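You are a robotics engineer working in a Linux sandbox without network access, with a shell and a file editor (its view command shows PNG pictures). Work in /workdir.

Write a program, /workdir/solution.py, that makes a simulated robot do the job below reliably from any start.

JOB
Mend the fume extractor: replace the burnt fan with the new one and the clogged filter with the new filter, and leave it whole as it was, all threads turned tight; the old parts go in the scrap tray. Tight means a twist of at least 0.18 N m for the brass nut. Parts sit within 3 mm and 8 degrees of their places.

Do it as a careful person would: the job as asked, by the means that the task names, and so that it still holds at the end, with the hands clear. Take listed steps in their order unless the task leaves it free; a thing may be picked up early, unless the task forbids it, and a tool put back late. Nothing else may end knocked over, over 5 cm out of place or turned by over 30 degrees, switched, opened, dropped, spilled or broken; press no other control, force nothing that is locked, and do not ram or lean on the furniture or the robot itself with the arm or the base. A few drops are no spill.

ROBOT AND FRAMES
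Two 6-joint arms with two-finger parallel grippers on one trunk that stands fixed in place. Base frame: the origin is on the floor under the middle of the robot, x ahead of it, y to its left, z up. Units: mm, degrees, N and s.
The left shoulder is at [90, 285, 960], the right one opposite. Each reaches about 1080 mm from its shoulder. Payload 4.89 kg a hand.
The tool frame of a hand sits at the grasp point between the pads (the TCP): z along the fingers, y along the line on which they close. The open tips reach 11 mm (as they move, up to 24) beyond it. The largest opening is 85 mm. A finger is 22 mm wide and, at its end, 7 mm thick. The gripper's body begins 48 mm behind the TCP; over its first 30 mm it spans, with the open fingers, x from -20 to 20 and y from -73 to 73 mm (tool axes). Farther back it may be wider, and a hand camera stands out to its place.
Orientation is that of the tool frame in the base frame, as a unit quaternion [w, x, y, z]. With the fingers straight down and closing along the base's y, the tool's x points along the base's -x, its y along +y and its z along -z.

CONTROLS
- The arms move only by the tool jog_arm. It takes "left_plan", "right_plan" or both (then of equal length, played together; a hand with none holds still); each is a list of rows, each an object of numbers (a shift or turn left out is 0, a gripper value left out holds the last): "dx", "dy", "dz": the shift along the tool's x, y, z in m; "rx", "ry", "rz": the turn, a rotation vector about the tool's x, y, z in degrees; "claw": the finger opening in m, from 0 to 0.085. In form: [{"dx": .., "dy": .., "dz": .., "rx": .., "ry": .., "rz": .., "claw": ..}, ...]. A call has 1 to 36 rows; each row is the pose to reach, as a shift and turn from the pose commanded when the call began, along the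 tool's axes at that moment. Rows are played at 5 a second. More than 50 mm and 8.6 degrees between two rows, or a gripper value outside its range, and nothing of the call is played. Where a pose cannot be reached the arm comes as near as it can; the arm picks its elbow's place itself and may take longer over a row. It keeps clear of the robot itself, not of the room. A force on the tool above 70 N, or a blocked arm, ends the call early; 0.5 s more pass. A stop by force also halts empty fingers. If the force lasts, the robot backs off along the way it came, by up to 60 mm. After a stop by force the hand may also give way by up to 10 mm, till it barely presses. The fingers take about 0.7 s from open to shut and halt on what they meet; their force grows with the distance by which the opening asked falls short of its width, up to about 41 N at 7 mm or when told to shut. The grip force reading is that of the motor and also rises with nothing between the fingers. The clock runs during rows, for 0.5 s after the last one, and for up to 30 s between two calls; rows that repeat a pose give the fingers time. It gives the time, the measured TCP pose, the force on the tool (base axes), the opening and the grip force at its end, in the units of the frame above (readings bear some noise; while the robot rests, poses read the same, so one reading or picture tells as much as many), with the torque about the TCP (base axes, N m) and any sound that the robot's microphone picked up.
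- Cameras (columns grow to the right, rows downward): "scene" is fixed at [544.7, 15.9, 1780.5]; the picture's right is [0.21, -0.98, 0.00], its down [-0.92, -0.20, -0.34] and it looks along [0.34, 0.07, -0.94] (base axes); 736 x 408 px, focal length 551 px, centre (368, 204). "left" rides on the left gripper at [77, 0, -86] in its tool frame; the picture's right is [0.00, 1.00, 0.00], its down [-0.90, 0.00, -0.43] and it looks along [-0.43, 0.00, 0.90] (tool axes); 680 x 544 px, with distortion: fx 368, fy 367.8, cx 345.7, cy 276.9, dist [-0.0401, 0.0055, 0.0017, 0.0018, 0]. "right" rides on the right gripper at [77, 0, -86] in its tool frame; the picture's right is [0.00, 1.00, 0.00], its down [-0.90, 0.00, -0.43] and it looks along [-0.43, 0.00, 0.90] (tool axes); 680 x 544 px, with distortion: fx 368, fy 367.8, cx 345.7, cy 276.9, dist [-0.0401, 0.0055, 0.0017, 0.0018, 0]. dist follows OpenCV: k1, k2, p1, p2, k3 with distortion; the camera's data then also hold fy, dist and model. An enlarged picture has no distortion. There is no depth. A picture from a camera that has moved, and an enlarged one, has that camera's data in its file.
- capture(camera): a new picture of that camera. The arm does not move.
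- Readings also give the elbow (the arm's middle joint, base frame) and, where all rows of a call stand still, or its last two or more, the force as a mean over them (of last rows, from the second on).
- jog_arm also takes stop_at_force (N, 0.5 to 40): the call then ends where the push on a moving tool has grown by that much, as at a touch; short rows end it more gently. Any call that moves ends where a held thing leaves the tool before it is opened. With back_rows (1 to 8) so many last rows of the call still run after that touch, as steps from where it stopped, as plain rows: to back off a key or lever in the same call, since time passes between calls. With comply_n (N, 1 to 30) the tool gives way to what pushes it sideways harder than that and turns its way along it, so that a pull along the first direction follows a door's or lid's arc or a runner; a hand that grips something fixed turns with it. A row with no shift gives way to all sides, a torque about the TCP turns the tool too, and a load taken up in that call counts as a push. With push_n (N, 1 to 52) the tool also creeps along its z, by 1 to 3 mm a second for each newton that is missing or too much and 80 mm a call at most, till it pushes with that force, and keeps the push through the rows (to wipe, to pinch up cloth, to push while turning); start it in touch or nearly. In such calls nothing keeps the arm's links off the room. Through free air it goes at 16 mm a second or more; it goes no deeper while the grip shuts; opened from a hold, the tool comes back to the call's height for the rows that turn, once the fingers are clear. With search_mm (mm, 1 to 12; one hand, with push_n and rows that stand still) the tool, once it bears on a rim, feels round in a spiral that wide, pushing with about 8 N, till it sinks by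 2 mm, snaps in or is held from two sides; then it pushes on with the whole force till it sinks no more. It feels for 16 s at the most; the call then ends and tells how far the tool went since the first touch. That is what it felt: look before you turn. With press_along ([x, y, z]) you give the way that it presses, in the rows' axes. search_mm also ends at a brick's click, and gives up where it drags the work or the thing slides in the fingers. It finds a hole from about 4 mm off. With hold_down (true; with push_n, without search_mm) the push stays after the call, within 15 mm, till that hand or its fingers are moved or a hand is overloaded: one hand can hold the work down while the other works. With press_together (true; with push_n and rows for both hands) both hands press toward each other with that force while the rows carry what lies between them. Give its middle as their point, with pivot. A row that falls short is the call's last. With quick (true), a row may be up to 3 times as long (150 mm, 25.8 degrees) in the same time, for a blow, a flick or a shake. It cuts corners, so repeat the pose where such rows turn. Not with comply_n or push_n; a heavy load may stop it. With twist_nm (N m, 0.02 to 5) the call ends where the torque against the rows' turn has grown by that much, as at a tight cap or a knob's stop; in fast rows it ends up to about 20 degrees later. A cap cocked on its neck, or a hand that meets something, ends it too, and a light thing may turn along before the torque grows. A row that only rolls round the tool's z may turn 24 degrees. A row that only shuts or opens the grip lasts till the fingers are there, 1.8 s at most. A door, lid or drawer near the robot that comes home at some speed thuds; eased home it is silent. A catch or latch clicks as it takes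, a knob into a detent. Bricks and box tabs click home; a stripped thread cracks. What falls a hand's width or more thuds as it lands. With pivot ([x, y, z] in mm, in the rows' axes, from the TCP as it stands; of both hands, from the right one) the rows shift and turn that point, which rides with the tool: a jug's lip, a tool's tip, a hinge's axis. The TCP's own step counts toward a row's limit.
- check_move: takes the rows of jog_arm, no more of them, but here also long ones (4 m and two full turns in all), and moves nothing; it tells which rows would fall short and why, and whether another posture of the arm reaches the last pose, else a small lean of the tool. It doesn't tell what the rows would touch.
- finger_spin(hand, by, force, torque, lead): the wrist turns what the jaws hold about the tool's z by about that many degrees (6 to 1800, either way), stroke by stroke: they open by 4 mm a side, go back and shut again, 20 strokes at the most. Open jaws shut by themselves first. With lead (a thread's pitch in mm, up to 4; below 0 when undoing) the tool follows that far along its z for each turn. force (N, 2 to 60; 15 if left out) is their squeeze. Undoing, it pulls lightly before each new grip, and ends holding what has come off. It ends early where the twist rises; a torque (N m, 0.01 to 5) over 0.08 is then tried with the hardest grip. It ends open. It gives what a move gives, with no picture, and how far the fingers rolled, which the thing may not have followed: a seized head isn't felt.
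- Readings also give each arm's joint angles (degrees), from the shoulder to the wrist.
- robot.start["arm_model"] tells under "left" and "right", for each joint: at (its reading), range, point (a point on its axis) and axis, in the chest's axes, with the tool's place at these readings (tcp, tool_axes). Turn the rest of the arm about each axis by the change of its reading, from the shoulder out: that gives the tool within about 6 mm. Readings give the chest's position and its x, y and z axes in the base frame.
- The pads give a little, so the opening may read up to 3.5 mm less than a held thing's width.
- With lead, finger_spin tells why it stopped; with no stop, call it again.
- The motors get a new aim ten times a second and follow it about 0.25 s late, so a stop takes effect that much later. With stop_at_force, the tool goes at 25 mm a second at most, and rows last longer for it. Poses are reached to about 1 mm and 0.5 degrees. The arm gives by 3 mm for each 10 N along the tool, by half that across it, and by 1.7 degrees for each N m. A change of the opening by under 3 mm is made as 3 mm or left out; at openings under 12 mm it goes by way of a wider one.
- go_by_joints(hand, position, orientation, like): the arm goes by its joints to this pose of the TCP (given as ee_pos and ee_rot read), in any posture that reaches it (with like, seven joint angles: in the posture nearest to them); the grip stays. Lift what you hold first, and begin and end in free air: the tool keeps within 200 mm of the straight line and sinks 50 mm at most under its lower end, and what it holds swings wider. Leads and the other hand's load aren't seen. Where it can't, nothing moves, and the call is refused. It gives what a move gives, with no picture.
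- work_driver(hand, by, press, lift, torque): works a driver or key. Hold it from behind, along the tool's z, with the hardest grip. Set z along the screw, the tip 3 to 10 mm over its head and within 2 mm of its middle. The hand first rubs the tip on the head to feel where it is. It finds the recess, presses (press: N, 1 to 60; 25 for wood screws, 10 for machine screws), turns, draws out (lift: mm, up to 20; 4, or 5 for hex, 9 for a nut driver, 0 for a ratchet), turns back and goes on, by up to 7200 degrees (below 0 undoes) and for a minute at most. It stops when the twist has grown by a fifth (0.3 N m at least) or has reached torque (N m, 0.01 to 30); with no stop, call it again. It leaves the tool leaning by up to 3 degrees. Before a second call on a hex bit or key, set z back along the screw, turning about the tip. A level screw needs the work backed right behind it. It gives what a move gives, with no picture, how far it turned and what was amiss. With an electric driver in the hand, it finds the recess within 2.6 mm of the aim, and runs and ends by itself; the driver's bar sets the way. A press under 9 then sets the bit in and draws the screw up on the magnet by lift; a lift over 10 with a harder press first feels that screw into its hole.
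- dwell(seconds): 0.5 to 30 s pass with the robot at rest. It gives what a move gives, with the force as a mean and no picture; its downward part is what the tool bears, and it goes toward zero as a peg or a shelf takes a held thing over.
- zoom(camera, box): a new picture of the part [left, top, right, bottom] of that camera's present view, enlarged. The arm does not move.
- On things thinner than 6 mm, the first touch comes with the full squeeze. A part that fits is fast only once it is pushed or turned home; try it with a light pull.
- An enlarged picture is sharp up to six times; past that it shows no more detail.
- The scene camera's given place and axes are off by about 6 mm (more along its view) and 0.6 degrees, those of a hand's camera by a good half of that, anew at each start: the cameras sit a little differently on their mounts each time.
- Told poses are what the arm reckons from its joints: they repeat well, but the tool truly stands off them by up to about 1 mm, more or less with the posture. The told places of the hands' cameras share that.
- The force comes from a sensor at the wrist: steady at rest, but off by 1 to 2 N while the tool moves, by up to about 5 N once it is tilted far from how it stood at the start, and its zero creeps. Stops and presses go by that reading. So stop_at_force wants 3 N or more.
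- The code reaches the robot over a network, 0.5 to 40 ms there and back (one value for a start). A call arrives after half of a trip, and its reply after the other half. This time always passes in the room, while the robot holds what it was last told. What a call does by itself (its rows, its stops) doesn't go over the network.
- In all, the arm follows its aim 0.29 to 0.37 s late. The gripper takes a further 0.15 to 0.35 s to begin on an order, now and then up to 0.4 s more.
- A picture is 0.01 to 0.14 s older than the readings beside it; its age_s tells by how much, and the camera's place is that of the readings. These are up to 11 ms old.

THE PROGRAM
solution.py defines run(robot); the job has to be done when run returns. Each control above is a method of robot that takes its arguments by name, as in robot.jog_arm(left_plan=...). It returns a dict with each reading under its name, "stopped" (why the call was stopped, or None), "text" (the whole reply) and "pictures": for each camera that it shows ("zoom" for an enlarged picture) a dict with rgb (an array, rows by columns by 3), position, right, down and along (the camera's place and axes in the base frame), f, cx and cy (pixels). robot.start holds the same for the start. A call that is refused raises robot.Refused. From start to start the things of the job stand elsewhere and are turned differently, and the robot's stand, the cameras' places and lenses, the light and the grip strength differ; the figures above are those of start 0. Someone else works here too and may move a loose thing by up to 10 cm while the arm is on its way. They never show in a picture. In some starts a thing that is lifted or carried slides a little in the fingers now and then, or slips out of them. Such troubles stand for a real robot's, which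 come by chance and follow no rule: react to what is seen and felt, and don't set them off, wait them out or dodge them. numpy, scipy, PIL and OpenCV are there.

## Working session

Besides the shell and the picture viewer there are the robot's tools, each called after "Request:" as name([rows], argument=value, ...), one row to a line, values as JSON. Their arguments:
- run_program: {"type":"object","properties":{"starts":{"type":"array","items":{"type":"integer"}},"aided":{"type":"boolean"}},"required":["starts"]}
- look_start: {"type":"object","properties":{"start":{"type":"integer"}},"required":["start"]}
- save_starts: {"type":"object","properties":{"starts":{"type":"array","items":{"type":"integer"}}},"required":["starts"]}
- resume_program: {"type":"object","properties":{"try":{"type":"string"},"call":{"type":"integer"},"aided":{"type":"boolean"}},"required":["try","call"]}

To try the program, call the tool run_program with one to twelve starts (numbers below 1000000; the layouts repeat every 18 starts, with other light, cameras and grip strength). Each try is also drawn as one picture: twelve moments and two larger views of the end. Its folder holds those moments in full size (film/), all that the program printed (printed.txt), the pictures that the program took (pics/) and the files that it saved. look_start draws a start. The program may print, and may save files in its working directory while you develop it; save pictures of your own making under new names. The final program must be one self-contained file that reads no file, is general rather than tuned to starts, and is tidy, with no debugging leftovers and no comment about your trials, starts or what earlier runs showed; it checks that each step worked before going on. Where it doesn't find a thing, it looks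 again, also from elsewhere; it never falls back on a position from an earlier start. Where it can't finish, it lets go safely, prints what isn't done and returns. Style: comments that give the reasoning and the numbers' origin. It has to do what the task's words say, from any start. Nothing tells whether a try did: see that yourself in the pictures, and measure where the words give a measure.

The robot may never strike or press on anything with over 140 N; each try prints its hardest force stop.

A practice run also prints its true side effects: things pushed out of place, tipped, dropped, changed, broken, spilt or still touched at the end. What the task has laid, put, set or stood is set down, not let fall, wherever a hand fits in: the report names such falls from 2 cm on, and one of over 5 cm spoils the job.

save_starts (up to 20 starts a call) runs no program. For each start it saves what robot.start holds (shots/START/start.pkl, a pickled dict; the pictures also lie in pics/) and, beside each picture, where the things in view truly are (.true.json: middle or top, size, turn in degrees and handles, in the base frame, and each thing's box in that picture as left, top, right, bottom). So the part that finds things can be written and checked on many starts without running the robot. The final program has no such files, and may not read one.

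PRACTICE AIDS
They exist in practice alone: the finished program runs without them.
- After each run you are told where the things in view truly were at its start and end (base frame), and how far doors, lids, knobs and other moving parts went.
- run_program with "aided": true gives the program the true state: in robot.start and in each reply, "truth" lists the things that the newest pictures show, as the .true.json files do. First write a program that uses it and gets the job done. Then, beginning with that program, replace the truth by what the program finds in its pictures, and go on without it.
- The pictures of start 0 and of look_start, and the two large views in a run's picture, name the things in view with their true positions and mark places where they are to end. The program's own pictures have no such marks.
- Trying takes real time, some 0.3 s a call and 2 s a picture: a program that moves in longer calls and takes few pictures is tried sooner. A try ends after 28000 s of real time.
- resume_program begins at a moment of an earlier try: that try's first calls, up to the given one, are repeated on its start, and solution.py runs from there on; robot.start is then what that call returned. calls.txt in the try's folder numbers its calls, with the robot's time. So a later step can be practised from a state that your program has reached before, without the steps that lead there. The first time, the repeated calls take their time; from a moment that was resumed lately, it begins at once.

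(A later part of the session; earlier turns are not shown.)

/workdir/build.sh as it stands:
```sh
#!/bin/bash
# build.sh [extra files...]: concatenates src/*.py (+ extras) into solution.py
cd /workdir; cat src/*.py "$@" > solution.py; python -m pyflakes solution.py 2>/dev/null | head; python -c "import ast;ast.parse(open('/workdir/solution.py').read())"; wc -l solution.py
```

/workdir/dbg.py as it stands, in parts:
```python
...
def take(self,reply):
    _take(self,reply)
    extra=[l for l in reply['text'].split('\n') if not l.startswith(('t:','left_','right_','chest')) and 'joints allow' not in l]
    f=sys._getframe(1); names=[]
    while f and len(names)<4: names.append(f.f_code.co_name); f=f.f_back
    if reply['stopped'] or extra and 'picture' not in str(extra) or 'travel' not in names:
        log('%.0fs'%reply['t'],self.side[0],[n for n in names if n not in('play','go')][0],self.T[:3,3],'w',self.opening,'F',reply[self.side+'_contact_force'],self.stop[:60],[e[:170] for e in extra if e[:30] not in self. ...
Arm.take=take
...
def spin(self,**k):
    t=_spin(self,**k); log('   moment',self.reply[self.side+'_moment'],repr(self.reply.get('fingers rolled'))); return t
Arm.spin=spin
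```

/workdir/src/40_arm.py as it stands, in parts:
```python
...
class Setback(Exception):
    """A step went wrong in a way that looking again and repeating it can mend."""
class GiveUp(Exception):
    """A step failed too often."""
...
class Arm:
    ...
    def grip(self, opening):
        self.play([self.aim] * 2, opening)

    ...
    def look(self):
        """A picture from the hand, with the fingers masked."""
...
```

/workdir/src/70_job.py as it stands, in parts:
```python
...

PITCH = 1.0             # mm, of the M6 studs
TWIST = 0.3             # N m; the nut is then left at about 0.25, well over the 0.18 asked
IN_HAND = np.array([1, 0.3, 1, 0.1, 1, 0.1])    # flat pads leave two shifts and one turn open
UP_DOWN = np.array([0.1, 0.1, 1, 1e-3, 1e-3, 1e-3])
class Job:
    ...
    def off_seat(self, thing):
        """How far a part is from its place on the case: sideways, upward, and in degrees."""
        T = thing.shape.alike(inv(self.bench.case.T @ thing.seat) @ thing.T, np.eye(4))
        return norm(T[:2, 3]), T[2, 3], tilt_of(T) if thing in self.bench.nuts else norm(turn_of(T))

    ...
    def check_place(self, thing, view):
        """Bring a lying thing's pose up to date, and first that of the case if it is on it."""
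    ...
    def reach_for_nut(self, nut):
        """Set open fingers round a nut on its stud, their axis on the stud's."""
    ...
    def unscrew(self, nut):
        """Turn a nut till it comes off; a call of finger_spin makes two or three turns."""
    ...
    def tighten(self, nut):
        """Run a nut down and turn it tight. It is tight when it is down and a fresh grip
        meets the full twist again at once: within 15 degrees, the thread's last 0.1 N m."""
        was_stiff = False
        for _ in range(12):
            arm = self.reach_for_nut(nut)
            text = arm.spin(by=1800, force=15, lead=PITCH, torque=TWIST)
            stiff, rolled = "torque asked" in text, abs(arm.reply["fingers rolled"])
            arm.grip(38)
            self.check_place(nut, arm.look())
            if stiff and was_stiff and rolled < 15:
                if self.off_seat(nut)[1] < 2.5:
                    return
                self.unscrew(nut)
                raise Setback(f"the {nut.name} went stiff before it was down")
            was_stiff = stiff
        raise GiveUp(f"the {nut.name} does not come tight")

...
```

```bash
cd /workdir; ls runs; grep -h -A1 " spin " runs/021_start0/log.txt | cut -c1-420 | tail -24; ls runs/021_start0 | grep -v "^s[0-9]"
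```

```text
002_start1
003_start1
004_start1
005_start1
006_start1
007_start1
008_start1
009_start1
010_start0
010_start11
010_start13
010_start14
010_start2
010_start3
010_start5
010_start6
010_start7
010_start8
011_start1
012_start0
013_start5
014_start5
015_start19
015_start23
015_start24
015_start27
015_start30
015_start32
016_start9
017_start5
018_start5
019_start5
020_start5
021_start0
021_start12
021_start6
021_start9
--
1720s l spin [865.1  94.8 890.6] w 38.2 F [0.0, 0.5, -0.5]  ['fingers rolled: 1040.0', 'strokes: 7']
   moment [-0.05, -0.02, 0.0] ['stopped', 'text', 't', 'fingers rolled', 'strokes', 'pictures']
--
1793s l spin [865.5  94.9 888.6] w 38.2 F [0.0, 0.3, -0.6]  ['fingers rolled: 900.0', 'strokes: 6']
   moment [-0.04, -0.01, 0.01] ['stopped', 'text', 't', 'fingers rolled', 'strokes', 'pictures']
--
1837s l spin [864.9  95.2 887.1] w 38.2 F [0.1, 0.3, -0.8] the twist at the wrist rose to the torque asked for ['fingers rolled: 251.0', 'strokes: 4', 'stopped: the twist at the wrist rose to the torque asked for']
   moment [-0.04, 0.01, -0.02] ['stopped', 'text', 't', 'fingers rolled', 'strokes', 'pictures']
--
1857s l spin [864.5  95.3 887.5] w 38.2 F [0.1, -0.1, -0.4] the twist at the wrist rose to the torque asked for ['fingers rolled: 0.0', 'strokes: 2', 'stopped: the twist at the wrist rose to the torque asked for']
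   moment [0.03, 0.0, 0.01] ['stopped', 'text', 't', 'fingers rolled', 'strokes', 'pictures']
--
1977s l spin [869.    5.5 889.4] w 39.4 F [0.3, -0.3, -0.7]  ['fingers rolled: 1040.0', 'strokes: 7']
   moment [0.04, 0.02, 0.01] ['stopped', 'text', 't', 'fingers rolled', 'strokes', 'pictures']
--
2051s l spin [868.5   5.5 887.3] w 37.8 F [-0.1, -0.5, -0.1]  ['fingers rolled: 900.0', 'strokes: 6']
   moment [0.08, -0.02, 0.0] ['stopped', 'text', 't', 'fingers rolled', 'strokes', 'pictures']
--
2095s l spin [867.8   5.  886.6] w 38.2 F [0.2, 0.1, -0.4] the twist at the wrist rose to the torque asked for ['fingers rolled: 251.0', 'strokes: 4', 'stopped: the twist at the wrist rose to the torque asked for']
   moment [0.01, 0.02, -0.01] ['stopped', 'text', 't', 'fingers rolled', 'strokes', 'pictures']
--
2116s l spin [867.6   5.2 886.2] w 38.2 F [0.1, -0.1, -0.4] the twist at the wrist rose to the torque asked for ['fingers rolled: 0.0', 'strokes: 2', 'stopped: the twist at the wrist rose to the torque asked for']
   moment [0.03, 0.0, 0.0] ['stopped', 'text', 't', 'fingers rolled', 'strokes', 'pictures']
calls.txt
film
film.png
log.txt
pics
printed.txt
solution.py
```

```bash
cd /workdir && for s in 0 12 6 9; do echo == $s; awk '/===== screw_on/{p=1} p' runs/021_start$s/log.txt | grep -E "spin|yellow 26.*" | grep -v "check_grip" | cut -c1-130 | tail -22; done; cat runs/021_start0/printed.txt | tail -20
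```

```text
== 0
   #318 track yellow 26 [864.5  94.9 867.4] y63.9 t1.1 s0.89 n64 c1.00  | from [866.1  95.1 867.1]
   #320 track yellow 26 [864.6  95.  867. ] y64.0 t1.0 s0.92 n66 c1.00  | from [864.4  95.  867.4]
1857s l spin [864.5  95.3 887.5] w 38.2 F [0.1, -0.1, -0.4] the twist at the wrist rose to the torque asked for ['fingers rolled: 
   #322 track yellow 26 [864.7  95.1 867. ] y64.0 t1.0 s0.93 n67 c1.00  | from [864.7  95.1 867. ]
   #323 track yellow 26 [763.    3.8 770.1] y103.5 t0.0 s0.93 n67 c1.00  | from [763.4   3.  770.1]
   #324 track yellow 26 [763.    3.8 770.1] y103.5 t0.4 s0.92 n66 c1.00  | from [763.    3.8 770.1]
   #325 track yellow 26 [762.9   4.1 770.1] y133.5 t0.0 s0.96 n69 c1.00  | from [763.    3.8 770.1]
   #326 track yellow 26 [762.6   4.4 770.6] y130.0 t0.2 s0.96 n69 c1.00  | from [762.9   4.1 770.1]
   #333 track yellow 26 [868.6   4.8 871.8] y151.7 t0.1 s0.96 n69 c1.00  | from [867.8   5.2 872.7]
   #335 track yellow 26 [868.7   4.9 871.7] y151.7 t0.1 s0.97 n70 c1.00  | from [868.8   4.9 871.8]
   #337 track yellow 26 [868.4   4.8 872.1] y151.7 t0.1 s0.89 n64 c1.00  | from [868.5   4.8 871.7]
1977s l spin [869.    5.5 889.4] w 39.4 F [0.3, -0.3, -0.7]  ['fingers rolled: 1040.0', 'strokes: 7']
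   #339 track yellow 26 [868.    5.1 869.4] y151.5 t0.1 s0.90 n65 c1.00  | from [867.6   4.9 872.1]
   #341 track yellow 26 [868.1   5.3 869.5] y151.6 t0.1 s0.96 n69 c1.00  | from [868.    5.3 869.4]
2051s l spin [868.5   5.5 887.3] w 37.8 F [-0.1, -0.5, -0.1]  ['fingers rolled: 900.0', 'strokes: 6']
   #343 track yellow 26 [868.3   5.3 867.1] y151.5 t0.1 s0.92 n66 c1.00  | from [868.2   5.3 869.5]
   #345 track yellow 26 [868.6   5.4 867.1] y151.5 t0.1 s0.89 n64 c1.00  | from [868.6   5.4 867.1]
2095s l spin [867.8   5.  886.6] w 38.2 F [0.2, 0.1, -0.4] the twist at the wrist rose to the torque asked for ['fingers rolled: 2
   #347 track yellow 26 [867.9   4.7 866.8] y151.7 t0.1 s0.90 n65 c1.00  | from [869.1   4.9 867.1]
   #349 track yellow 26 [867.9   4.9 866.5] y151.7 t0.1 s0.94 n68 c1.00  | from [867.9   4.9 866.8]
2116s l spin [867.6   5.2 886.2] w 38.2 F [0.1, -0.1, -0.4] the twist at the wrist rose to the torque asked for ['fingers rolled: 
   #351 track yellow 26 [867.7   5.  866.8] y151.6 t0.1 s0.94 n68 c1.00  | from [867.7   4.9 866.5]
== 12
   #774 track yellow 26 [766.4 -54.6 867.4] y90.1 t0.2 s0.89 n64 c1.00  | from [767.3 -55.4 868.3]
   #776 track yellow 26 [766.3 -54.5 867.4] y90.1 t0.2 s0.89 n64 c1.00  | from [766.4 -54.5 867.4]
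3069s l spin [766.5 -54.6 887.2] w 38.2 F [0.3, -1.1, -0.3] the twist at the wrist rose to the torque asked for ['fingers rolled: 
   #778 track yellow 26 [766.5 -54.6 867.4] y90.1 t0.2 s0.86 n62 c1.00  | from [766.5 -54.6 867.4]
   #779 track yellow 26 [ 660.8 -145.2  769.8] y66.8 t0.0 s0.82 n59 c1.00  | from [ 659.4 -145.7  769.8]
   #780 track yellow 26 [ 660.7 -145.1  770.1] y55.5 t0.5 s0.83 n60 c1.00  | from [ 660.8 -145.2  769.8]
   #781 track yellow 26 [ 661.  -145.5  769.8] y66.8 t0.0 s0.83 n60 c1.00  | from [ 660.8 -145.2  769.8]
   #782 track yellow 26 [ 660.1 -145.1  771.1] y52.7 t0.5 s0.93 n67 c1.00  | from [ 661.  -145.5  769.8]
   #789 track yellow 26 [ 766.1 -144.6  873.6] y60.2 t0.4 s0.90 n65 c1.00  | from [ 766.1 -144.5  873.6]
   #791 track yellow 26 [ 766.2 -144.4  873.5] y60.2 t0.4 s0.88 n63 c1.00  | from [ 766.1 -144.4  873.6]
   #793 track yellow 26 [ 766.1 -144.6  873.4] y60.2 t0.4 s0.94 n68 c1.00  | from [ 766.1 -144.6  873.5]
3192s r spin [ 766.5 -145.3  891.7] w 38.6 F [0.1, 0.2, -0.2]  ['fingers rolled: 1020.0', 'strokes: 7']
   #795 track yellow 26 [ 766.8 -145.2  870.2] y60.1 t0.4 s0.96 n69 c1.00  | from [ 766.1 -145.   873.4]
   #797 track yellow 26 [ 766.5 -145.3  870.3] y60.1 t0.4 s0.96 n69 c1.00  | from [ 766.5 -145.4  870.2]
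3264s r spin [ 766.2 -145.3  888.8] w 38.6 F [0.4, 0.2, -0.6]  ['fingers rolled: 900.0', 'strokes: 6']
   #799 track yellow 26 [ 766.6 -145.   867.9] y60.0 t0.3 s0.97 n70 c1.00  | from [ 766.5 -145.1  870.3]
   #801 track yellow 26 [ 766.8 -145.1  868. ] y60.0 t0.3 s0.97 n70 c1.00  | from [ 766.8 -145.2  867.9]
3309s r spin [ 765.9 -144.6  888.4] w 39.8 F [0.4, -0.1, -1.2] the twist at the wrist rose to the torque asked for ['fingers rolle
   #803 track yellow 26 [ 765.5 -144.4  867.5] y60.0 t0.3 s0.88 n63 c1.00  | from [ 766.6 -144.3  868. ]
   #805 track yellow 26 [ 765.4 -144.4  867.4] y59.9 t0.3 s0.89 n64 c1.00  | from [ 765.4 -144.3  867.5]
3329s r spin [ 765.1 -144.9  887.2] w 38.2 F [0.5, 0.1, -0.6] the twist at the wrist rose to the torque asked for ['fingers rolled
   #807 track yellow 26 [ 765.4 -144.7  867.5] y60.0 t0.3 s0.90 n65 c1.00  | from [ 765.4 -144.8  867.4]
== 6
   #218 track yellow 26 [ 561.4 -174.8  770.3] y92.8 t0.0 s0.88 n63 c1.00  | from [ 561.4 -174.8  770.3]
   #219 track yellow 26 [ 561.3 -175.2  769.5] y90.5 t0.8 s0.88 n63 c1.00  | from [ 561.4 -174.8  770.3]
   #220 track yellow 26 [ 561.3 -174.5  770.3] y62.8 t0.0 s0.94 n68 c1.00  | from [ 561.4 -174.8  770.3]
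   #221 track yellow 26 [ 561.5 -174.   771.1] y62.8 t0.1 s0.94 n68 c1.00  | from [ 561.3 -174.5  770.3]
   #228 track yellow 26 [ 667.  -146.4  871.9] y60.4 t0.2 s0.86 n62 c1.00  | from [ 664.7 -145.4  873.7]
   #230 track yellow 26 [ 667.  -145.9  871.5] y60.4 t0.2 s0.86 n62 c1.00  | from [ 666.9 -146.1  871.9]
   #232 track yellow 26 [ 667.3 -145.7  872.7] y60.4 t0.2 s0.99 n71 c1.00  | from [ 667.1 -146.   871.5]
1429s l spin [ 667.3 -145.9  897.9] w 26.1 F [0.8, 0.3, -0.2] it has come off its thread and is still held ['fingers rolled: -422.
   #239 track yellow 26 [ 667.  -146.2  872.8] y-176.5 t1.2 s0.88 n63 c1.00  | from [ 666.2 -146.4  873.7]
   #241 track yellow 26 [ 667.  -146.4  872.7] y-176.5 t1.2 s0.88 n63 c1.00  | from [ 667.  -146.4  872.8]
   #243 track yellow 26 [ 666.7 -146.1  873.1] y-176.5 t1.2 s0.94 n68 c1.00  | from [ 667.  -146.1  872.7]
1528s l spin [ 666.9 -146.3  890.6] w 38.2 F [0.4, 0.9, 0.4]  ['fingers rolled: 1090.0', 'strokes: 7']
   #245 track yellow 26 [ 667.6 -146.2  869.6] y-176.6 t1.2 s0.92 n66 c1.00  | from [ 666.3 -146.3  873.1]
   #247 track yellow 26 [ 667.3 -146.1  869.6] y-176.6 t1.2 s0.90 n65 c1.00  | from [ 667.2 -146.   869.6]
1599s l spin [ 666.6 -146.2  887.6] w 38.2 F [0.8, 0.9, 1.1]  ['fingers rolled: 900.0', 'strokes: 6']
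   #249 track yellow 26 [ 667.8 -146.2  867.8] y-176.6 t1.2 s0.99 n71 c1.00  | from [ 667.4 -146.3  869.6]
   #251 track yellow 26 [ 667.7 -146.1  867.6] y-176.6 t1.2 s0.99 n71 c1.00  | from [ 667.7 -146.1  867.8]
1640s l spin [ 667.6 -146.4  887.4] w 38.2 F [0.5, 0.8, 0.2] the twist at the wrist rose to the torque asked for ['fingers rolled:
   #253 track yellow 26 [ 667.  -146.2  866.6] y-176.5 t1.2 s0.93 n67 c1.00  | from [ 668.5 -146.4  867.6]
   #255 track yellow 26 [ 666.7 -146.1  866.9] y-176.5 t1.2 s0.92 n66 c1.00  | from [ 666.8 -146.   866.6]
1661s l spin [ 666.9 -146.2  886.7] w 38.2 F [0.4, 0.8, 1.2] the twist at the wrist rose to the torque asked for ['fingers rolled:
   #257 track yellow 26 [ 666.6 -146.4  866.7] y-176.5 t1.2 s0.97 n70 c1.00  | from [ 666.6 -146.5  866.9]
== 9
   #340 track yellow 26 [815.2 143.4 867.2] y-118.5 t0.2 s0.86 n62 c1.00  | from [816.7 143.4 867.5]
   #342 track yellow 26 [815.1 143.5 866.8] y-118.6 t0.2 s0.90 n65 c1.00  | from [815.  143.5 867.2]
2067s l spin [815.1 143.6 887. ] w 38.5 F [1.1, -0.4, -0.2] the twist at the wrist rose to the torque asked for ['fingers rolled: 
   #344 track yellow 26 [815.3 143.6 867. ] y-118.6 t0.2 s0.92 n66 c1.00  | from [815.3 143.7 866.8]
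   #345 track yellow 26 [713.6  -9.1 770.1] y-118.6 t0.0 s0.83 n60 c1.00  | from [713.2  -9.9 770.1]
   #346 track yellow 26 [713.6  -9.1 770. ] y-118.6 t1.0 s0.85 n61 c1.00  | from [713.6  -9.1 770.1]
   #347 track yellow 26 [713.8  -8.9 770.1] y-101.2 t0.0 s0.92 n66 c1.00  | from [713.6  -9.1 770.1]
   #348 track yellow 26 [713.5  -8.7 770.5] y-101.2 t0.3 s0.92 n66 c1.00  | from [713.8  -8.9 770.1]
   #355 track yellow 26 [818.   53.3 872.3] y-118.6 t0.3 s0.93 n67 c1.00  | from [817.4  53.5 872.9]
   #357 track yellow 26 [818.   53.5 872.2] y-118.6 t0.3 s0.94 n68 c1.00  | from [818.1  53.5 872.3]
   #359 track yellow 26 [818.   53.4 872.3] y-118.6 t0.3 s0.89 n64 c1.00  | from [818.1  53.4 872.2]
2186s l spin [818.   53.5 890.5] w 38.5 F [1.0, -0.4, 0.1]  ['fingers rolled: 1050.0', 'strokes: 7']
   #361 track yellow 26 [817.7  53.2 868.9] y-118.8 t0.3 s0.81 n58 c1.00  | from [817.5  53.4 872.3]
   #363 track yellow 26 [817.6  53.5 869.1] y-118.8 t0.3 s0.89 n64 c1.00  | from [817.5  53.5 868.9]
2259s l spin [817.   53.4 887.2] w 38.5 F [0.9, -0.4, -0.9]  ['fingers rolled: 900.0', 'strokes: 6']
   #365 track yellow 26 [817.3  53.1 866.8] y-119.0 t0.3 s0.89 n64 c1.00  | from [817.2  53.1 869.1]
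   #367 track yellow 26 [817.4  53.2 866.9] y-118.9 t0.3 s0.92 n66 c1.00  | from [817.3  53.2 866.8]
2304s l spin [817.3  53.  887.2] w 38.5 F [0.8, -0.4, -0.6] the twist at the wrist rose to the torque asked for ['fingers rolled: 
   #369 track yellow 26 [816.8  53.3 866.9] y-118.9 t0.3 s0.94 n68 c1.00  | from [817.9  53.2 866.9]
   #371 track yellow 26 [816.8  53.3 867. ] y-118.9 t0.3 s0.94 n68 c1.00  | from [816.8  53.3 866.9]
2325s l spin [816.6  53.4 887.1] w 38.5 F [0.9, -0.4, -0.9] the twist at the wrist rose to the torque asked for ['fingers rolled: 
   #373 track yellow 26 [816.8  53.5 866.9] y-118.9 t0.3 s0.93 n67 c1.00  | from [816.8  53.5 867. ]
Trying again: the first nut cannot be put anywhere as it is held.
Trying again: the second nut cannot be put anywhere as it is held.
Trying again: the clogged filter did not come to rest where it should.
Trying again: the burnt fan did not come to rest where it should.
Trying again: the scrap tray is not where it was.
Trying again: the burnt fan is not where it was.
Trying again: the grille slipped out of the fingers.
The extractor is mended.
```

```bash
cd /workdir && python - <<'E'
import re
p='src/70_job.py'; s=open(p).read()
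s=s.replace('''TWIST = 0.3             # N m; the nut is then left at about 0.25, well over the 0.18 asked
''','''TWISTS = 0.3, 0.25, 0.22    # N m, over the 0.18 asked; the lower ones are for pads that slip sooner
''').replace('''PITCH = 1.0             # mm''','''PITCH = 1.0                 # mm''')
old=s[s.index("        was_stiff = False\n"):s.index("        raise GiveUp(f\"the {nut.name} does not come tight\")")]
new='''        twists, was_stiff = list(TWISTS), False
        for _ in range(12):
            arm = self.reach_for_nut(nut)
            # Pads that slip on a seated nut walk the case, so they turn little more than is left.
            before = self.off_seat(nut)[1]
            by = float(np.clip(360 * before / PITCH + 180, 360, 1800))
            stiff = "torque asked" in arm.spin(by=by, force=15, lead=PITCH, torque=twists[0])
            rolled = abs(arm.reply["fingers rolled"])
            arm.grip(38)
            self.check_place(nut, arm.look())
            above = self.off_seat(nut)[1]
            if stiff and was_stiff and rolled < 15:
                if above < NUT_DOWN:
                    return
                self.unscrew(nut)
                raise Setback(f"the {nut.name} went stiff before it was down")
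            if not stiff and above < NUT_DOWN and before - above < 0.3 * PITCH * rolled / 360:
                twists = twists[1:] or twists
            was_stiff = stiff
'''
s=s.replace(old,new)
s=s.replace('''IN_HAND = np''','''NUT_DOWN = 2.5              # mm over its seat; a picture tells a nut's height to about 1.5
IN_HAND = np''',1)
open(p,'w').write(s)
p='dbg.py'; s=open(p).read()
s=s.replace("'F',reply[self.side+'_contact_force'],","'F',reply[self.side+'_contact_force'],'G',reply[self.side+'_grasp_force'],")
s=s.replace("repr(self.reply.get('fingers rolled')))","repr(self.reply.get('fingers rolled')),k)")
open(p,'w').write(s)
E
./build.sh dbg.py; df -h /workdir | tail -1; du -sh runs
```

```text
1807 solution.py
/dev/vda        252G  3.2G   78G   4% /
1.8G	runs
```

Request:
run_program(starts=[37,38,44,45,48,49,52,53])

```text
start 37: the program ran to its end; ended at 2180 s after 783 calls; force stops 0; side effects: none; picture: runs/022_start37/film.png
truly, at the start (base frame, mm): new fan middle [706.0, 200.0, 772.0], turned -132.0 degrees; fan duct middle [817.0, -50.0, 825.0], turned -90.0 degrees; new filter middle [827.0, 155.0, 770.0], turned 122.0 degrees; intake grille middle [817.0, -50.0, 853.0], turned -90.0 degrees; brass nut middle [817.0, -5.0, 866.0], turned -90.0 degrees; brass nut middle [817.0, -95.0, 866.0], turned -90.0 degrees; burnt fan middle [817.0, -50.0, 808.0], turned -90.0 degrees; clogged filter middle [817.0, -50.0, 840.0], turned -90.0 degrees; scrap top [837.0, -320.0, 766.0], turned -90.0 degrees; project board middle [782.0, -50.0, 756.0], turned -90.0 degrees; extractor case middle [817.0, -50.0, 816.0], turned -90.0 degrees; scrap tray middle [837.0, -320.0, 774.0], turned -90.0 degrees; rechargeable battery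 middle [937.0, 201.0, 778.0], turned 21.0 degrees
truly, at the end (base frame, mm): new fan middle [816.0, -51.0, 808.0], turned -90.0 degrees; fan duct middle [816.0, -51.0, 825.0], turned -90.0 degrees; new filter middle [817.0, -51.0, 840.0], turned 90.0 degrees; intake grille middle [817.0, -50.0, 853.0], turned -90.0 degrees; brass nut middle [817.0, -6.0, 866.0], turned -150.0 degrees; brass nut middle [816.0, -96.0, 866.0], turned -115.0 degrees; burnt fan middle [837.0, -393.0, 776.0], turned -90.0 degrees; clogged filter middle [837.0, -285.0, 774.0], turned 90.0 degrees; scrap top [837.0, -320.0, 766.0], turned -90.0 degrees; blue press top middle [781.0, -543.0, 850.0], turned to 0.0 degrees (shut 0.0, open 20.0); gel bottle cap middle [781.0, -543.0, 836.0], turned 154.0 degrees; hand gel bottle middle [781.0, -543.0, 794.0], turned 154.0 degrees
truly, parts that move: blue press top turns from 0 (shut) to 20 (open) degrees: 0 at the start, 0 to 0 on the way, 0 at the end
Trying again: the scrap tray is not where it was.
Trying again: the scrap tray is not where it was.
Trying again: the scrap tray is not where it was.
Trying again: the scrap tray is not where it was.
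Trying again: the scrap tray is not where it was.
Trying again: the second nut is not where it was.
The extractor is mended.

start 38: the program ran to its end; ended at 1603 s after 515 calls; force stops 0; side effects: none; picture: runs/022_start38/film.png
truly, at the start (base frame, mm): new fan middle [802.0, 176.0, 772.0], turned 106.0 degrees; fan duct middle [867.0, 50.0, 825.0], turned -90.0 degrees; new filter middle [917.0, 257.0, 770.0], turned -79.0 degrees; intake grille middle [867.0, 50.0, 853.0], turned -90.0 degrees; brass nut middle [867.0, 95.0, 866.0], turned -90.0 degrees; brass nut middle [867.0, 5.0, 866.0], turned -90.0 degrees; burnt fan middle [867.0, 50.0, 808.0], turned -90.0 degrees; clogged filter middle [867.0, 50.0, 840.0], turned -90.0 degrees; scrap top [887.0, -220.0, 766.0], turned -90.0 degrees
truly, at the end (base frame, mm): new fan middle [867.0, 49.0, 808.0], turned 90.0 degrees; fan duct middle [867.0, 49.0, 825.0], turned -90.0 degrees; new filter middle [867.0, 49.0, 840.0], turned -90.0 degrees; intake grille middle [867.0, 49.0, 853.0], turned -90.0 degrees; brass nut middle [866.0, 94.0, 866.0], turned -23.0 degrees; brass nut middle [866.0, 4.0, 866.0], turned -68.0 degrees; burnt fan middle [886.0, -286.0, 776.0], turned -90.0 degrees; clogged filter middle [886.0, -195.0, 774.0], turned 66.0 degrees; scrap top [887.0, -220.0, 766.0], turned -90.0 degrees; blue press top middle [831.0, -443.0, 850.0], turned to 0.0 degrees (shut 0.0, open 20.0); gel bottle cap middle [831.0, -443.0, 836.0], turned 154.0 degrees
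truly, parts that move: blue press top turns from 0 (shut) to 20 (open) degrees: 0 at the start, 0 to 0 on the way, 0 at the end
Trying again: the scrap tray is not where it was.
Trying again: the new fan does not show in the fingers.
The extractor is mended.

start 44: the program ran to its end; ended at 1640 s after 527 calls; force stops 0; side effects: none; picture: runs/022_start44/film.png
truly, at the start (base frame, mm): new fan middle [726.0, 160.0, 772.0], turned -17.0 degrees; fan duct middle [767.0, -50.0, 825.0], turned -90.0 degrees; new filter middle [652.0, -12.0, 770.0], turned -103.0 degrees; intake grille middle [767.0, -50.0, 853.0], turned -90.0 degrees; brass nut middle [767.0, -5.0, 866.0], turned -90.0 degrees; brass nut middle [767.0, -95.0, 866.0], turned -90.0 degrees; burnt fan middle [767.0, -50.0, 808.0], turned -90.0 degrees; clogged filter middle [767.0, -50.0, 840.0], turned -90.0 degrees; scrap top [787.0, -320.0, 766.0], turned -90.0 degrees; scrap tray middle [787.0, -320.0, 774.0], turned -90.0 degrees; extractor case middle [767.0, -50.0, 816.0], turned -90.0 degrees; project board middle [732.0, -50.0, 756.0], turned -90.0 degrees; blue press top middle [731.0, -543.0, 850.0], turned to 0.0 degrees (shut 0.0, open 20.0); gel bottle cap middle [731.0, -543.0, 836.0], turned 154.0 degrees; rechargeable battery middle [887.0, 201.0, 778.0], turned 21.0 degrees; hand gel bottle middle [731.0, -543.0, 794.0], turned 154.0 degrees
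truly, at the end (base frame, mm): new fan middle [766.0, -51.0, 808.0], turned -90.0 degrees; fan duct middle [766.0, -51.0, 825.0], turned -90.0 degrees; new filter middle [766.0, -51.0, 840.0], turned -90.0 degrees; intake grille middle [766.0, -51.0, 853.0], turned -90.0 degrees; brass nut middle [766.0, -6.0, 866.0], turned -106.0 degrees; brass nut middle [766.0, -96.0, 866.0], turned -117.0 degrees; burnt fan middle [786.0, -396.0, 776.0], turned -90.0 degrees; clogged filter middle [787.0, -286.0, 774.0], turned -90.0 degrees; scrap top [787.0, -320.0, 766.0], turned -90.0 degrees; blue press top middle [731.0, -543.0, 850.0], turned to 0.0 degrees (shut 0.0, open 20.0); gel bottle cap middle [731.0, -543.0, 836.0], turned 154.0 degrees; hand gel bottle middle [731.0, -543.0, 794.0], turned 154.0 degrees
truly, parts that move: blue press top turns from 0 (shut) to 20 (open) degrees: 0 at the start, 0 to 0 on the way, 0 at the end
The extractor is mended.

start 45: the program ran to its end; ended at 1901 s after 655 calls; force stops 0; side effects: none; picture: runs/022_start45/film.png
truly, at the start (base frame, mm): new fan middle [922.0, 198.0, 769.0], turned -30.0 degrees; fan duct middle [817.0, 100.0, 825.0], turned -90.0 degrees; new filter middle [841.0, 425.0, 770.0], turned -114.0 degrees; intake grille middle [817.0, 100.0, 853.0], turned -90.0 degrees; brass nut middle [817.0, 145.0, 866.0], turned -90.0 degrees; brass nut middle [817.0, 55.0, 866.0], turned -90.0 degrees; burnt fan middle [817.0, 100.0, 808.0], turned -90.0 degrees; clogged filter middle [817.0, 100.0, 840.0], turned -90.0 degrees; scrap top [837.0, -170.0, 766.0], turned -90.0 degrees; gel bottle cap middle [781.0, -393.0, 836.0], turned 154.0 degrees; scrap tray middle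 [837.0, -170.0, 774.0], turned -90.0 degrees; hand gel bottle middle [781.0, -393.0, 794.0], turned 154.0 degrees
truly, at the end (base frame, mm): new fan middle [816.0, 100.0, 808.0], turned -90.0 degrees; fan duct middle [817.0, 100.0, 825.0], turned -90.0 degrees; new filter middle [816.0, 100.0, 840.0], turned -90.0 degrees; intake grille middle [816.0, 101.0, 853.0], turned -90.0 degrees; brass nut middle [816.0, 145.0, 866.0], turned -106.0 degrees; brass nut middle [816.0, 55.0, 866.0], turned 0.0 degrees; burnt fan middle [836.0, -103.0, 776.0], turned 0.0 degrees; clogged filter middle [840.0, -207.0, 774.0], turned -90.0 degrees; scrap top [837.0, -170.0, 766.0], turned -90.0 degrees; blue press top middle [781.0, -393.0, 850.0], turned to 0.0 degrees (shut 0.0, open 20.0); gel bottle cap middle [781.0, -393.0, 836.0], turned 154.0 degrees; hand gel bottle middle [781.0, -393.0, 794.0], turned 154.0 degrees
truly, parts that move: blue press top turns from 0 (shut) to 20 (open) degrees: 0 at the start, 0 to 0 on the way, 0 at the end; test button slides from 0 (shut) to 2 (open) mm: -0 at the start, -0 to -0 on the way, -0 at the end
Trying again: the scrap tray is not where it was.
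Trying again: the scrap tray is not where it was.
Trying again: the scrap tray is not where it was.
Trying again: the scrap tray is not where it was.
The extractor is mended.

start 48: the program ran to its end; ended at 297 s after 134 calls; force stops 0; side effects: none; picture: runs/022_start48/film.png
truly, at the start (base frame, mm): new fan middle [866.0, -6.0, 771.0], turned -128.0 degrees; fan duct middle [767.0, -100.0, 825.0], turned -90.0 degrees; new filter middle [788.0, 181.0, 770.0], turned 101.0 degrees; intake grille middle [767.0, -100.0, 853.0], turned -90.0 degrees; brass nut middle [767.0, -55.0, 866.0], turned -90.0 degrees; brass nut middle [767.0, -145.0, 866.0], turned -90.0 degrees; burnt fan middle [767.0, -100.0, 808.0], turned -90.0 degrees; clogged filter middle [767.0, -100.0, 840.0], turned -90.0 degrees; scrap top [787.0, -370.0, 766.0], turned -90.0 degrees; scrap tray middle [787.0, -370.0, 774.0], turned -90.0 degrees; extractor case middle [767.0, -100.0, 816.0], turned -90.0 degrees; project board middle [732.0, -100.0, 756.0], turned -90.0 degrees; blue press top middle [731.0, -593.0, 850.0], turned to 0.0 degrees (shut 0.0, open 20.0); gel bottle cap middle [731.0, -593.0, 836.0], turned 154.0 degrees; hand gel bottle middle [731.0, -593.0, 794.0], turned 154.0 degrees
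truly, at the end (base frame, mm): new fan middle [866.0, -6.0, 771.0], turned -128.0 degrees; fan duct middle [767.0, -100.0, 825.0], turned -90.0 degrees; new filter middle [788.0, 181.0, 770.0], turned 101.0 degrees; intake grille middle [767.0, -100.0, 853.0], turned -90.0 degrees; brass nut middle [767.0, -55.0, 866.0], turned -90.0 degrees; brass nut middle [767.0, -145.0, 866.0], turned -90.0 degrees; burnt fan middle [767.0, -100.0, 808.0], turned -90.0 degrees; clogged filter middle [767.0, -100.0, 840.0], turned -90.0 degrees; scrap top [787.0, -370.0, 766.0], turned -90.0 degrees; blue press top middle [731.0, -593.0, 850.0], turned to 0.0 degrees (shut 0.0, open 20.0); gel bottle cap middle [731.0, -593.0, 836.0], turned 154.0 degrees; hand gel bottle middle [731.0, -593.0, 794.0], turned 154.0 degrees
truly, parts that move: blue press top turns from 0 (shut) to 20 (open) degrees: 0 at the start, 0 to 0 on the way, 0 at the end; heat dial turns from -135 (shut) to 135 (open) degrees: -135 at the start, -135 to -135 on the way, -135 at the end
Stopped, since the scrap tray is nowhere to be seen. Not done: find the parts, take off the first nut, take off the second nut, take off the grille, scrap the clogged filter, take off the duct, scrap the burnt fan, put on the new fan, put on the duct, put on the new filter, put on the grille, screw on the first nut, screw on the second nut, check the scrap tray, clear the hands.

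start 49: the program ran to its end; ended at 1911 s after 805 calls; force stops 0; side effects: none; picture: runs/022_start49/film.png
truly, at the start (base frame, mm): new fan middle [552.0, 236.0, 772.0], turned -43.0 degrees; fan duct middle [667.0, 100.0, 825.0], turned -90.0 degrees; new filter middle [676.0, 280.0, 770.0], turned -29.0 degrees; intake grille middle [667.0, 100.0, 853.0], turned -90.0 degrees; brass nut middle [667.0, 145.0, 866.0], turned -90.0 degrees; brass nut middle [667.0, 55.0, 866.0], turned -90.0 degrees; burnt fan middle [667.0, 100.0, 808.0], turned -90.0 degrees; clogged filter middle [667.0, 100.0, 840.0], turned -90.0 degrees; scrap top [687.0, -170.0, 766.0], turned -90.0 degrees; scrap tray middle [687.0, -170.0, 774.0], turned -90.0 degrees; extractor case middle [667.0, 100.0, 816.0], turned -90.0 degrees; project board middle [632.0, 100.0, 756.0], turned -90.0 degrees; blue press top middle [631.0, -393.0, 850.0], turned to 0.0 degrees (shut 0.0, open 20.0); gel bottle cap middle [631.0, -393.0, 836.0], turned 154.0 degrees; hand gel bottle middle [631.0, -393.0, 794.0], turned 154.0 degrees
truly, at the end (base frame, mm): new fan middle [552.0, 236.0, 772.0], turned -43.0 degrees; fan duct middle [561.0, 370.0, 769.0], turned -90.0 degrees; new filter middle [676.0, 280.0, 770.0], turned -29.0 degrees; intake grille middle [561.0, -139.0, 767.0], turned -90.0 degrees; brass nut middle [562.0, 144.0, 769.0], turned -160.0 degrees; brass nut middle [577.0, -20.0, 769.0], turned -5.0 degrees; burnt fan middle [667.0, -254.0, 787.0], turned 180.0 degrees; clogged filter middle [689.0, -135.0, 774.0], turned 90.0 degrees; scrap top [687.0, -170.0, 766.0], turned -90.0 degrees; blue press top middle [631.0, -393.0, 850.0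], turned to 0.0 degrees (shut 0.0, open 20.0); gel bottle cap middle [631.0, -393.0, 836.0], turned 154.0 degrees; hand gel bottle middle [631.0, -393.0, 794.0], turned 154.0 degrees
truly, parts that move: blue press top turns from 0 (shut) to 20 (open) degrees: 0 at the start, 0 to 0 on the way, 0 at the end
Trying again: the scrap tray is not where it was.
Trying again: the scrap tray is not where it was.
Trying again: the scrap tray is not where it was.
Trying again: the scrap tray is not where it was.
Trying again: the scrap tray is not where it was.
Trying again: the scrap tray is not where it was.
Trying again: the scrap tray is not where it was.
Trying again: the scrap tray is not where it was.
Trying again: the scrap tray is not where it was.
Trying again: the scrap tray is not where it was.
Trying again: the scrap tray is not where it was.
Trying again: the scrap tray is not where it was.
Trying again: the scrap tray is not where it was.
Stopped, since it went wrong twelve times. Not done: scrap the burnt fan, put on the new fan, put on the duct, put on the new filter, put on the grille, screw on the first nut, screw on the second nut, check the scrap tray, clear the hands.

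start 52: the program ran to its end; ended at 1842 s after 777 calls; force stops 0; side effects: none; picture: runs/022_start52/film.png
truly, at the start (base frame, mm): new fan middle [669.0, 209.0, 772.0], turned 173.0 degrees; fan duct middle [717.0, -100.0, 825.0], turned -90.0 degrees; new filter middle [743.0, 46.0, 770.0], turned -3.0 degrees; intake grille middle [717.0, -100.0, 853.0], turned -90.0 degrees; brass nut middle [717.0, -55.0, 866.0], turned -90.0 degrees; brass nut middle [717.0, -145.0, 866.0], turned -90.0 degrees; burnt fan middle [717.0, -100.0, 808.0], turned -90.0 degrees; clogged filter middle [717.0, -100.0, 840.0], turned -90.0 degrees; scrap top [737.0, -370.0, 766.0], turned -90.0 degrees; extractor case middle [717.0, -100.0, 816.0], turned -90.0 degrees; project board middle [682.0, -100.0, 756.0], turned -90.0 degrees; scrap tray middle [737.0, -370.0, 774.0], turned -90.0 degrees; rechargeable battery middle [837.0, 151.0, 778.0], turned 21.0 degrees; rechargeable battery middle [837.0, 115.0, 778.0], turned 58.0 degrees; circuit board middle [855.0, 295.0, 757.0], turned -90.0 degrees; rechargeable battery middle [837.0, 79.0, 778.0], turned 95.0 degrees
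truly, at the end (base frame, mm): new fan middle [669.0, 209.0, 772.0], turned 173.0 degrees; fan duct middle [612.0, -265.0, 769.0], turned -90.0 degrees; new filter middle [743.0, 46.0, 770.0], turned -3.0 degrees; intake grille middle [613.0, 65.0, 767.0], turned -90.0 degrees; brass nut middle [611.0, -55.0, 769.0], turned -89.0 degrees; brass nut middle [612.0, -145.0, 769.0], turned -84.0 degrees; burnt fan middle [611.0, -385.0, 772.0], turned -90.0 degrees; clogged filter middle [737.0, -335.0, 774.0], turned -90.0 degrees; scrap top [737.0, -370.0, 766.0], turned -90.0 degrees; gel bottle cap middle [681.0, -593.0, 836.0], turned 154.0 degrees; hand gel bottle middle [681.0, -593.0, 794.0], turned 154.0 degrees; scrap tray middle [737.0, -370.0, 774.0], turned -90.0 degrees
truly, parts that move: blue press top turns from 0 (shut) to 20 (open) degrees: 0 at the start, 0 to 0 on the way, 0 at the end
Trying again: the scrap tray is not where it was.
Trying again: the scrap tray is not where it was.
Trying again: the scrap tray is not where it was.
Trying again: the scrap tray is not where it was.
Trying again: the scrap tray is not where it was.
Trying again: the scrap tray is not where it was.
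Trying again: the scrap tray is not where it was.
Trying again: the scrap tray is not where it was.
Trying again: the scrap tray is not where it was.
Trying again: the scrap tray is not where it was.
Trying again: the scrap tray is not where it was.
Trying again: the scrap tray is not where it was.
Stopped, since it went wrong twelve times. Not done: scrap the burnt fan, put on the new fan, put on the duct, put on the new filter, put on the grille, screw on the first nut, screw on the second nut, check the scrap tray, clear the hands.

start 53: the program ran to its end; ended at 1755 s after 758 calls; force stops 0; side effects: none; picture: runs/022_start53/film.png
truly, at the start (base frame, mm): new fan middle [681.0, 182.0, 772.0], turned -44.0 degrees; fan duct middle [667.0, 50.0, 825.0], turned -90.0 degrees; new filter middle [668.0, 306.0, 770.0], turned 76.0 degrees; intake grille middle [667.0, 50.0, 853.0], turned -90.0 degrees; brass nut middle [667.0, 95.0, 866.0], turned -90.0 degrees; brass nut middle [667.0, 5.0, 866.0], turned -90.0 degrees; burnt fan middle [667.0, 50.0, 808.0], turned -90.0 degrees; clogged filter middle [667.0, 50.0, 840.0], turned -90.0 degrees; scrap top [687.0, -220.0, 766.0], turned -90.0 degrees; scrap tray middle [687.0, -220.0, 774.0], turned -90.0 degrees; blue press top middle [631.0, -443.0, 850.0], turned to 0.0 degrees (shut 0.0, open 20.0); gel bottle cap middle [631.0, -443.0, 836.0], turned 154.0 degrees; extractor case middle [667.0, 50.0, 816.0], turned -90.0 degrees; project board middle [632.0, 50.0, 756.0], turned -90.0 degrees; hand gel bottle middle [631.0, -443.0, 794.0], turned 154.0 degrees; rechargeable battery middle [787.0, 301.0, 778.0], turned 21.0 degrees
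truly, at the end (base frame, mm): new fan middle [681.0, 182.0, 772.0], turned -44.0 degrees; fan duct middle [562.0, 66.0, 769.0], turned -90.0 degrees; new filter middle [668.0, 306.0, 770.0], turned 76.0 degrees; intake grille middle [561.0, -174.0, 767.0], turned -90.0 degrees; brass nut middle [593.0, 185.0, 769.0], turned -98.0 degrees; brass nut middle [562.0, -55.0, 769.0], turned -2.0 degrees; burnt fan middle [562.0, -294.0, 772.0], turned 90.0 degrees; clogged filter middle [687.0, -184.0, 774.0], turned -90.0 degrees; scrap top [687.0, -220.0, 766.0], turned -90.0 degrees; blue press top middle [631.0, -443.0, 850.0], turned to 0.0 degrees (shut 0.0, open 20.0); gel bottle cap middle [631.0, -443.0, 836.0], turned 154.0 degrees; hand gel bottle middle [631.0, -443.0, 794.0], turned 154.0 degrees
truly, parts that move: blue press top turns from 0 (shut) to 20 (open) degrees: 0 at the start, 0 to 0 on the way, 0 at the end
Trying again: the grille slipped out of the fingers.
Trying again: the scrap tray is not where it was.
Trying again: the scrap tray is not where it was.
Trying again: the scrap tray is not where it was.
Trying again: the scrap tray is not where it was.
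Trying again: the scrap tray is not where it was.
Trying again: the scrap tray is not where it was.
Trying again: the scrap tray is not where it was.
Trying again: the scrap tray is not where it was.
Trying again: the scrap tray is not where it was.
Trying again: the scrap tray is not where it was.
Trying again: the scrap tray is not where it was.
Trying again: the scrap tray is not where it was.
Stopped, since it went wrong twelve times. Not done: scrap the burnt fan, put on the new fan, put on the duct, put on the new filter, put on the grille, screw on the first nut, screw on the second nut, check the scrap tray, clear the hands.
```

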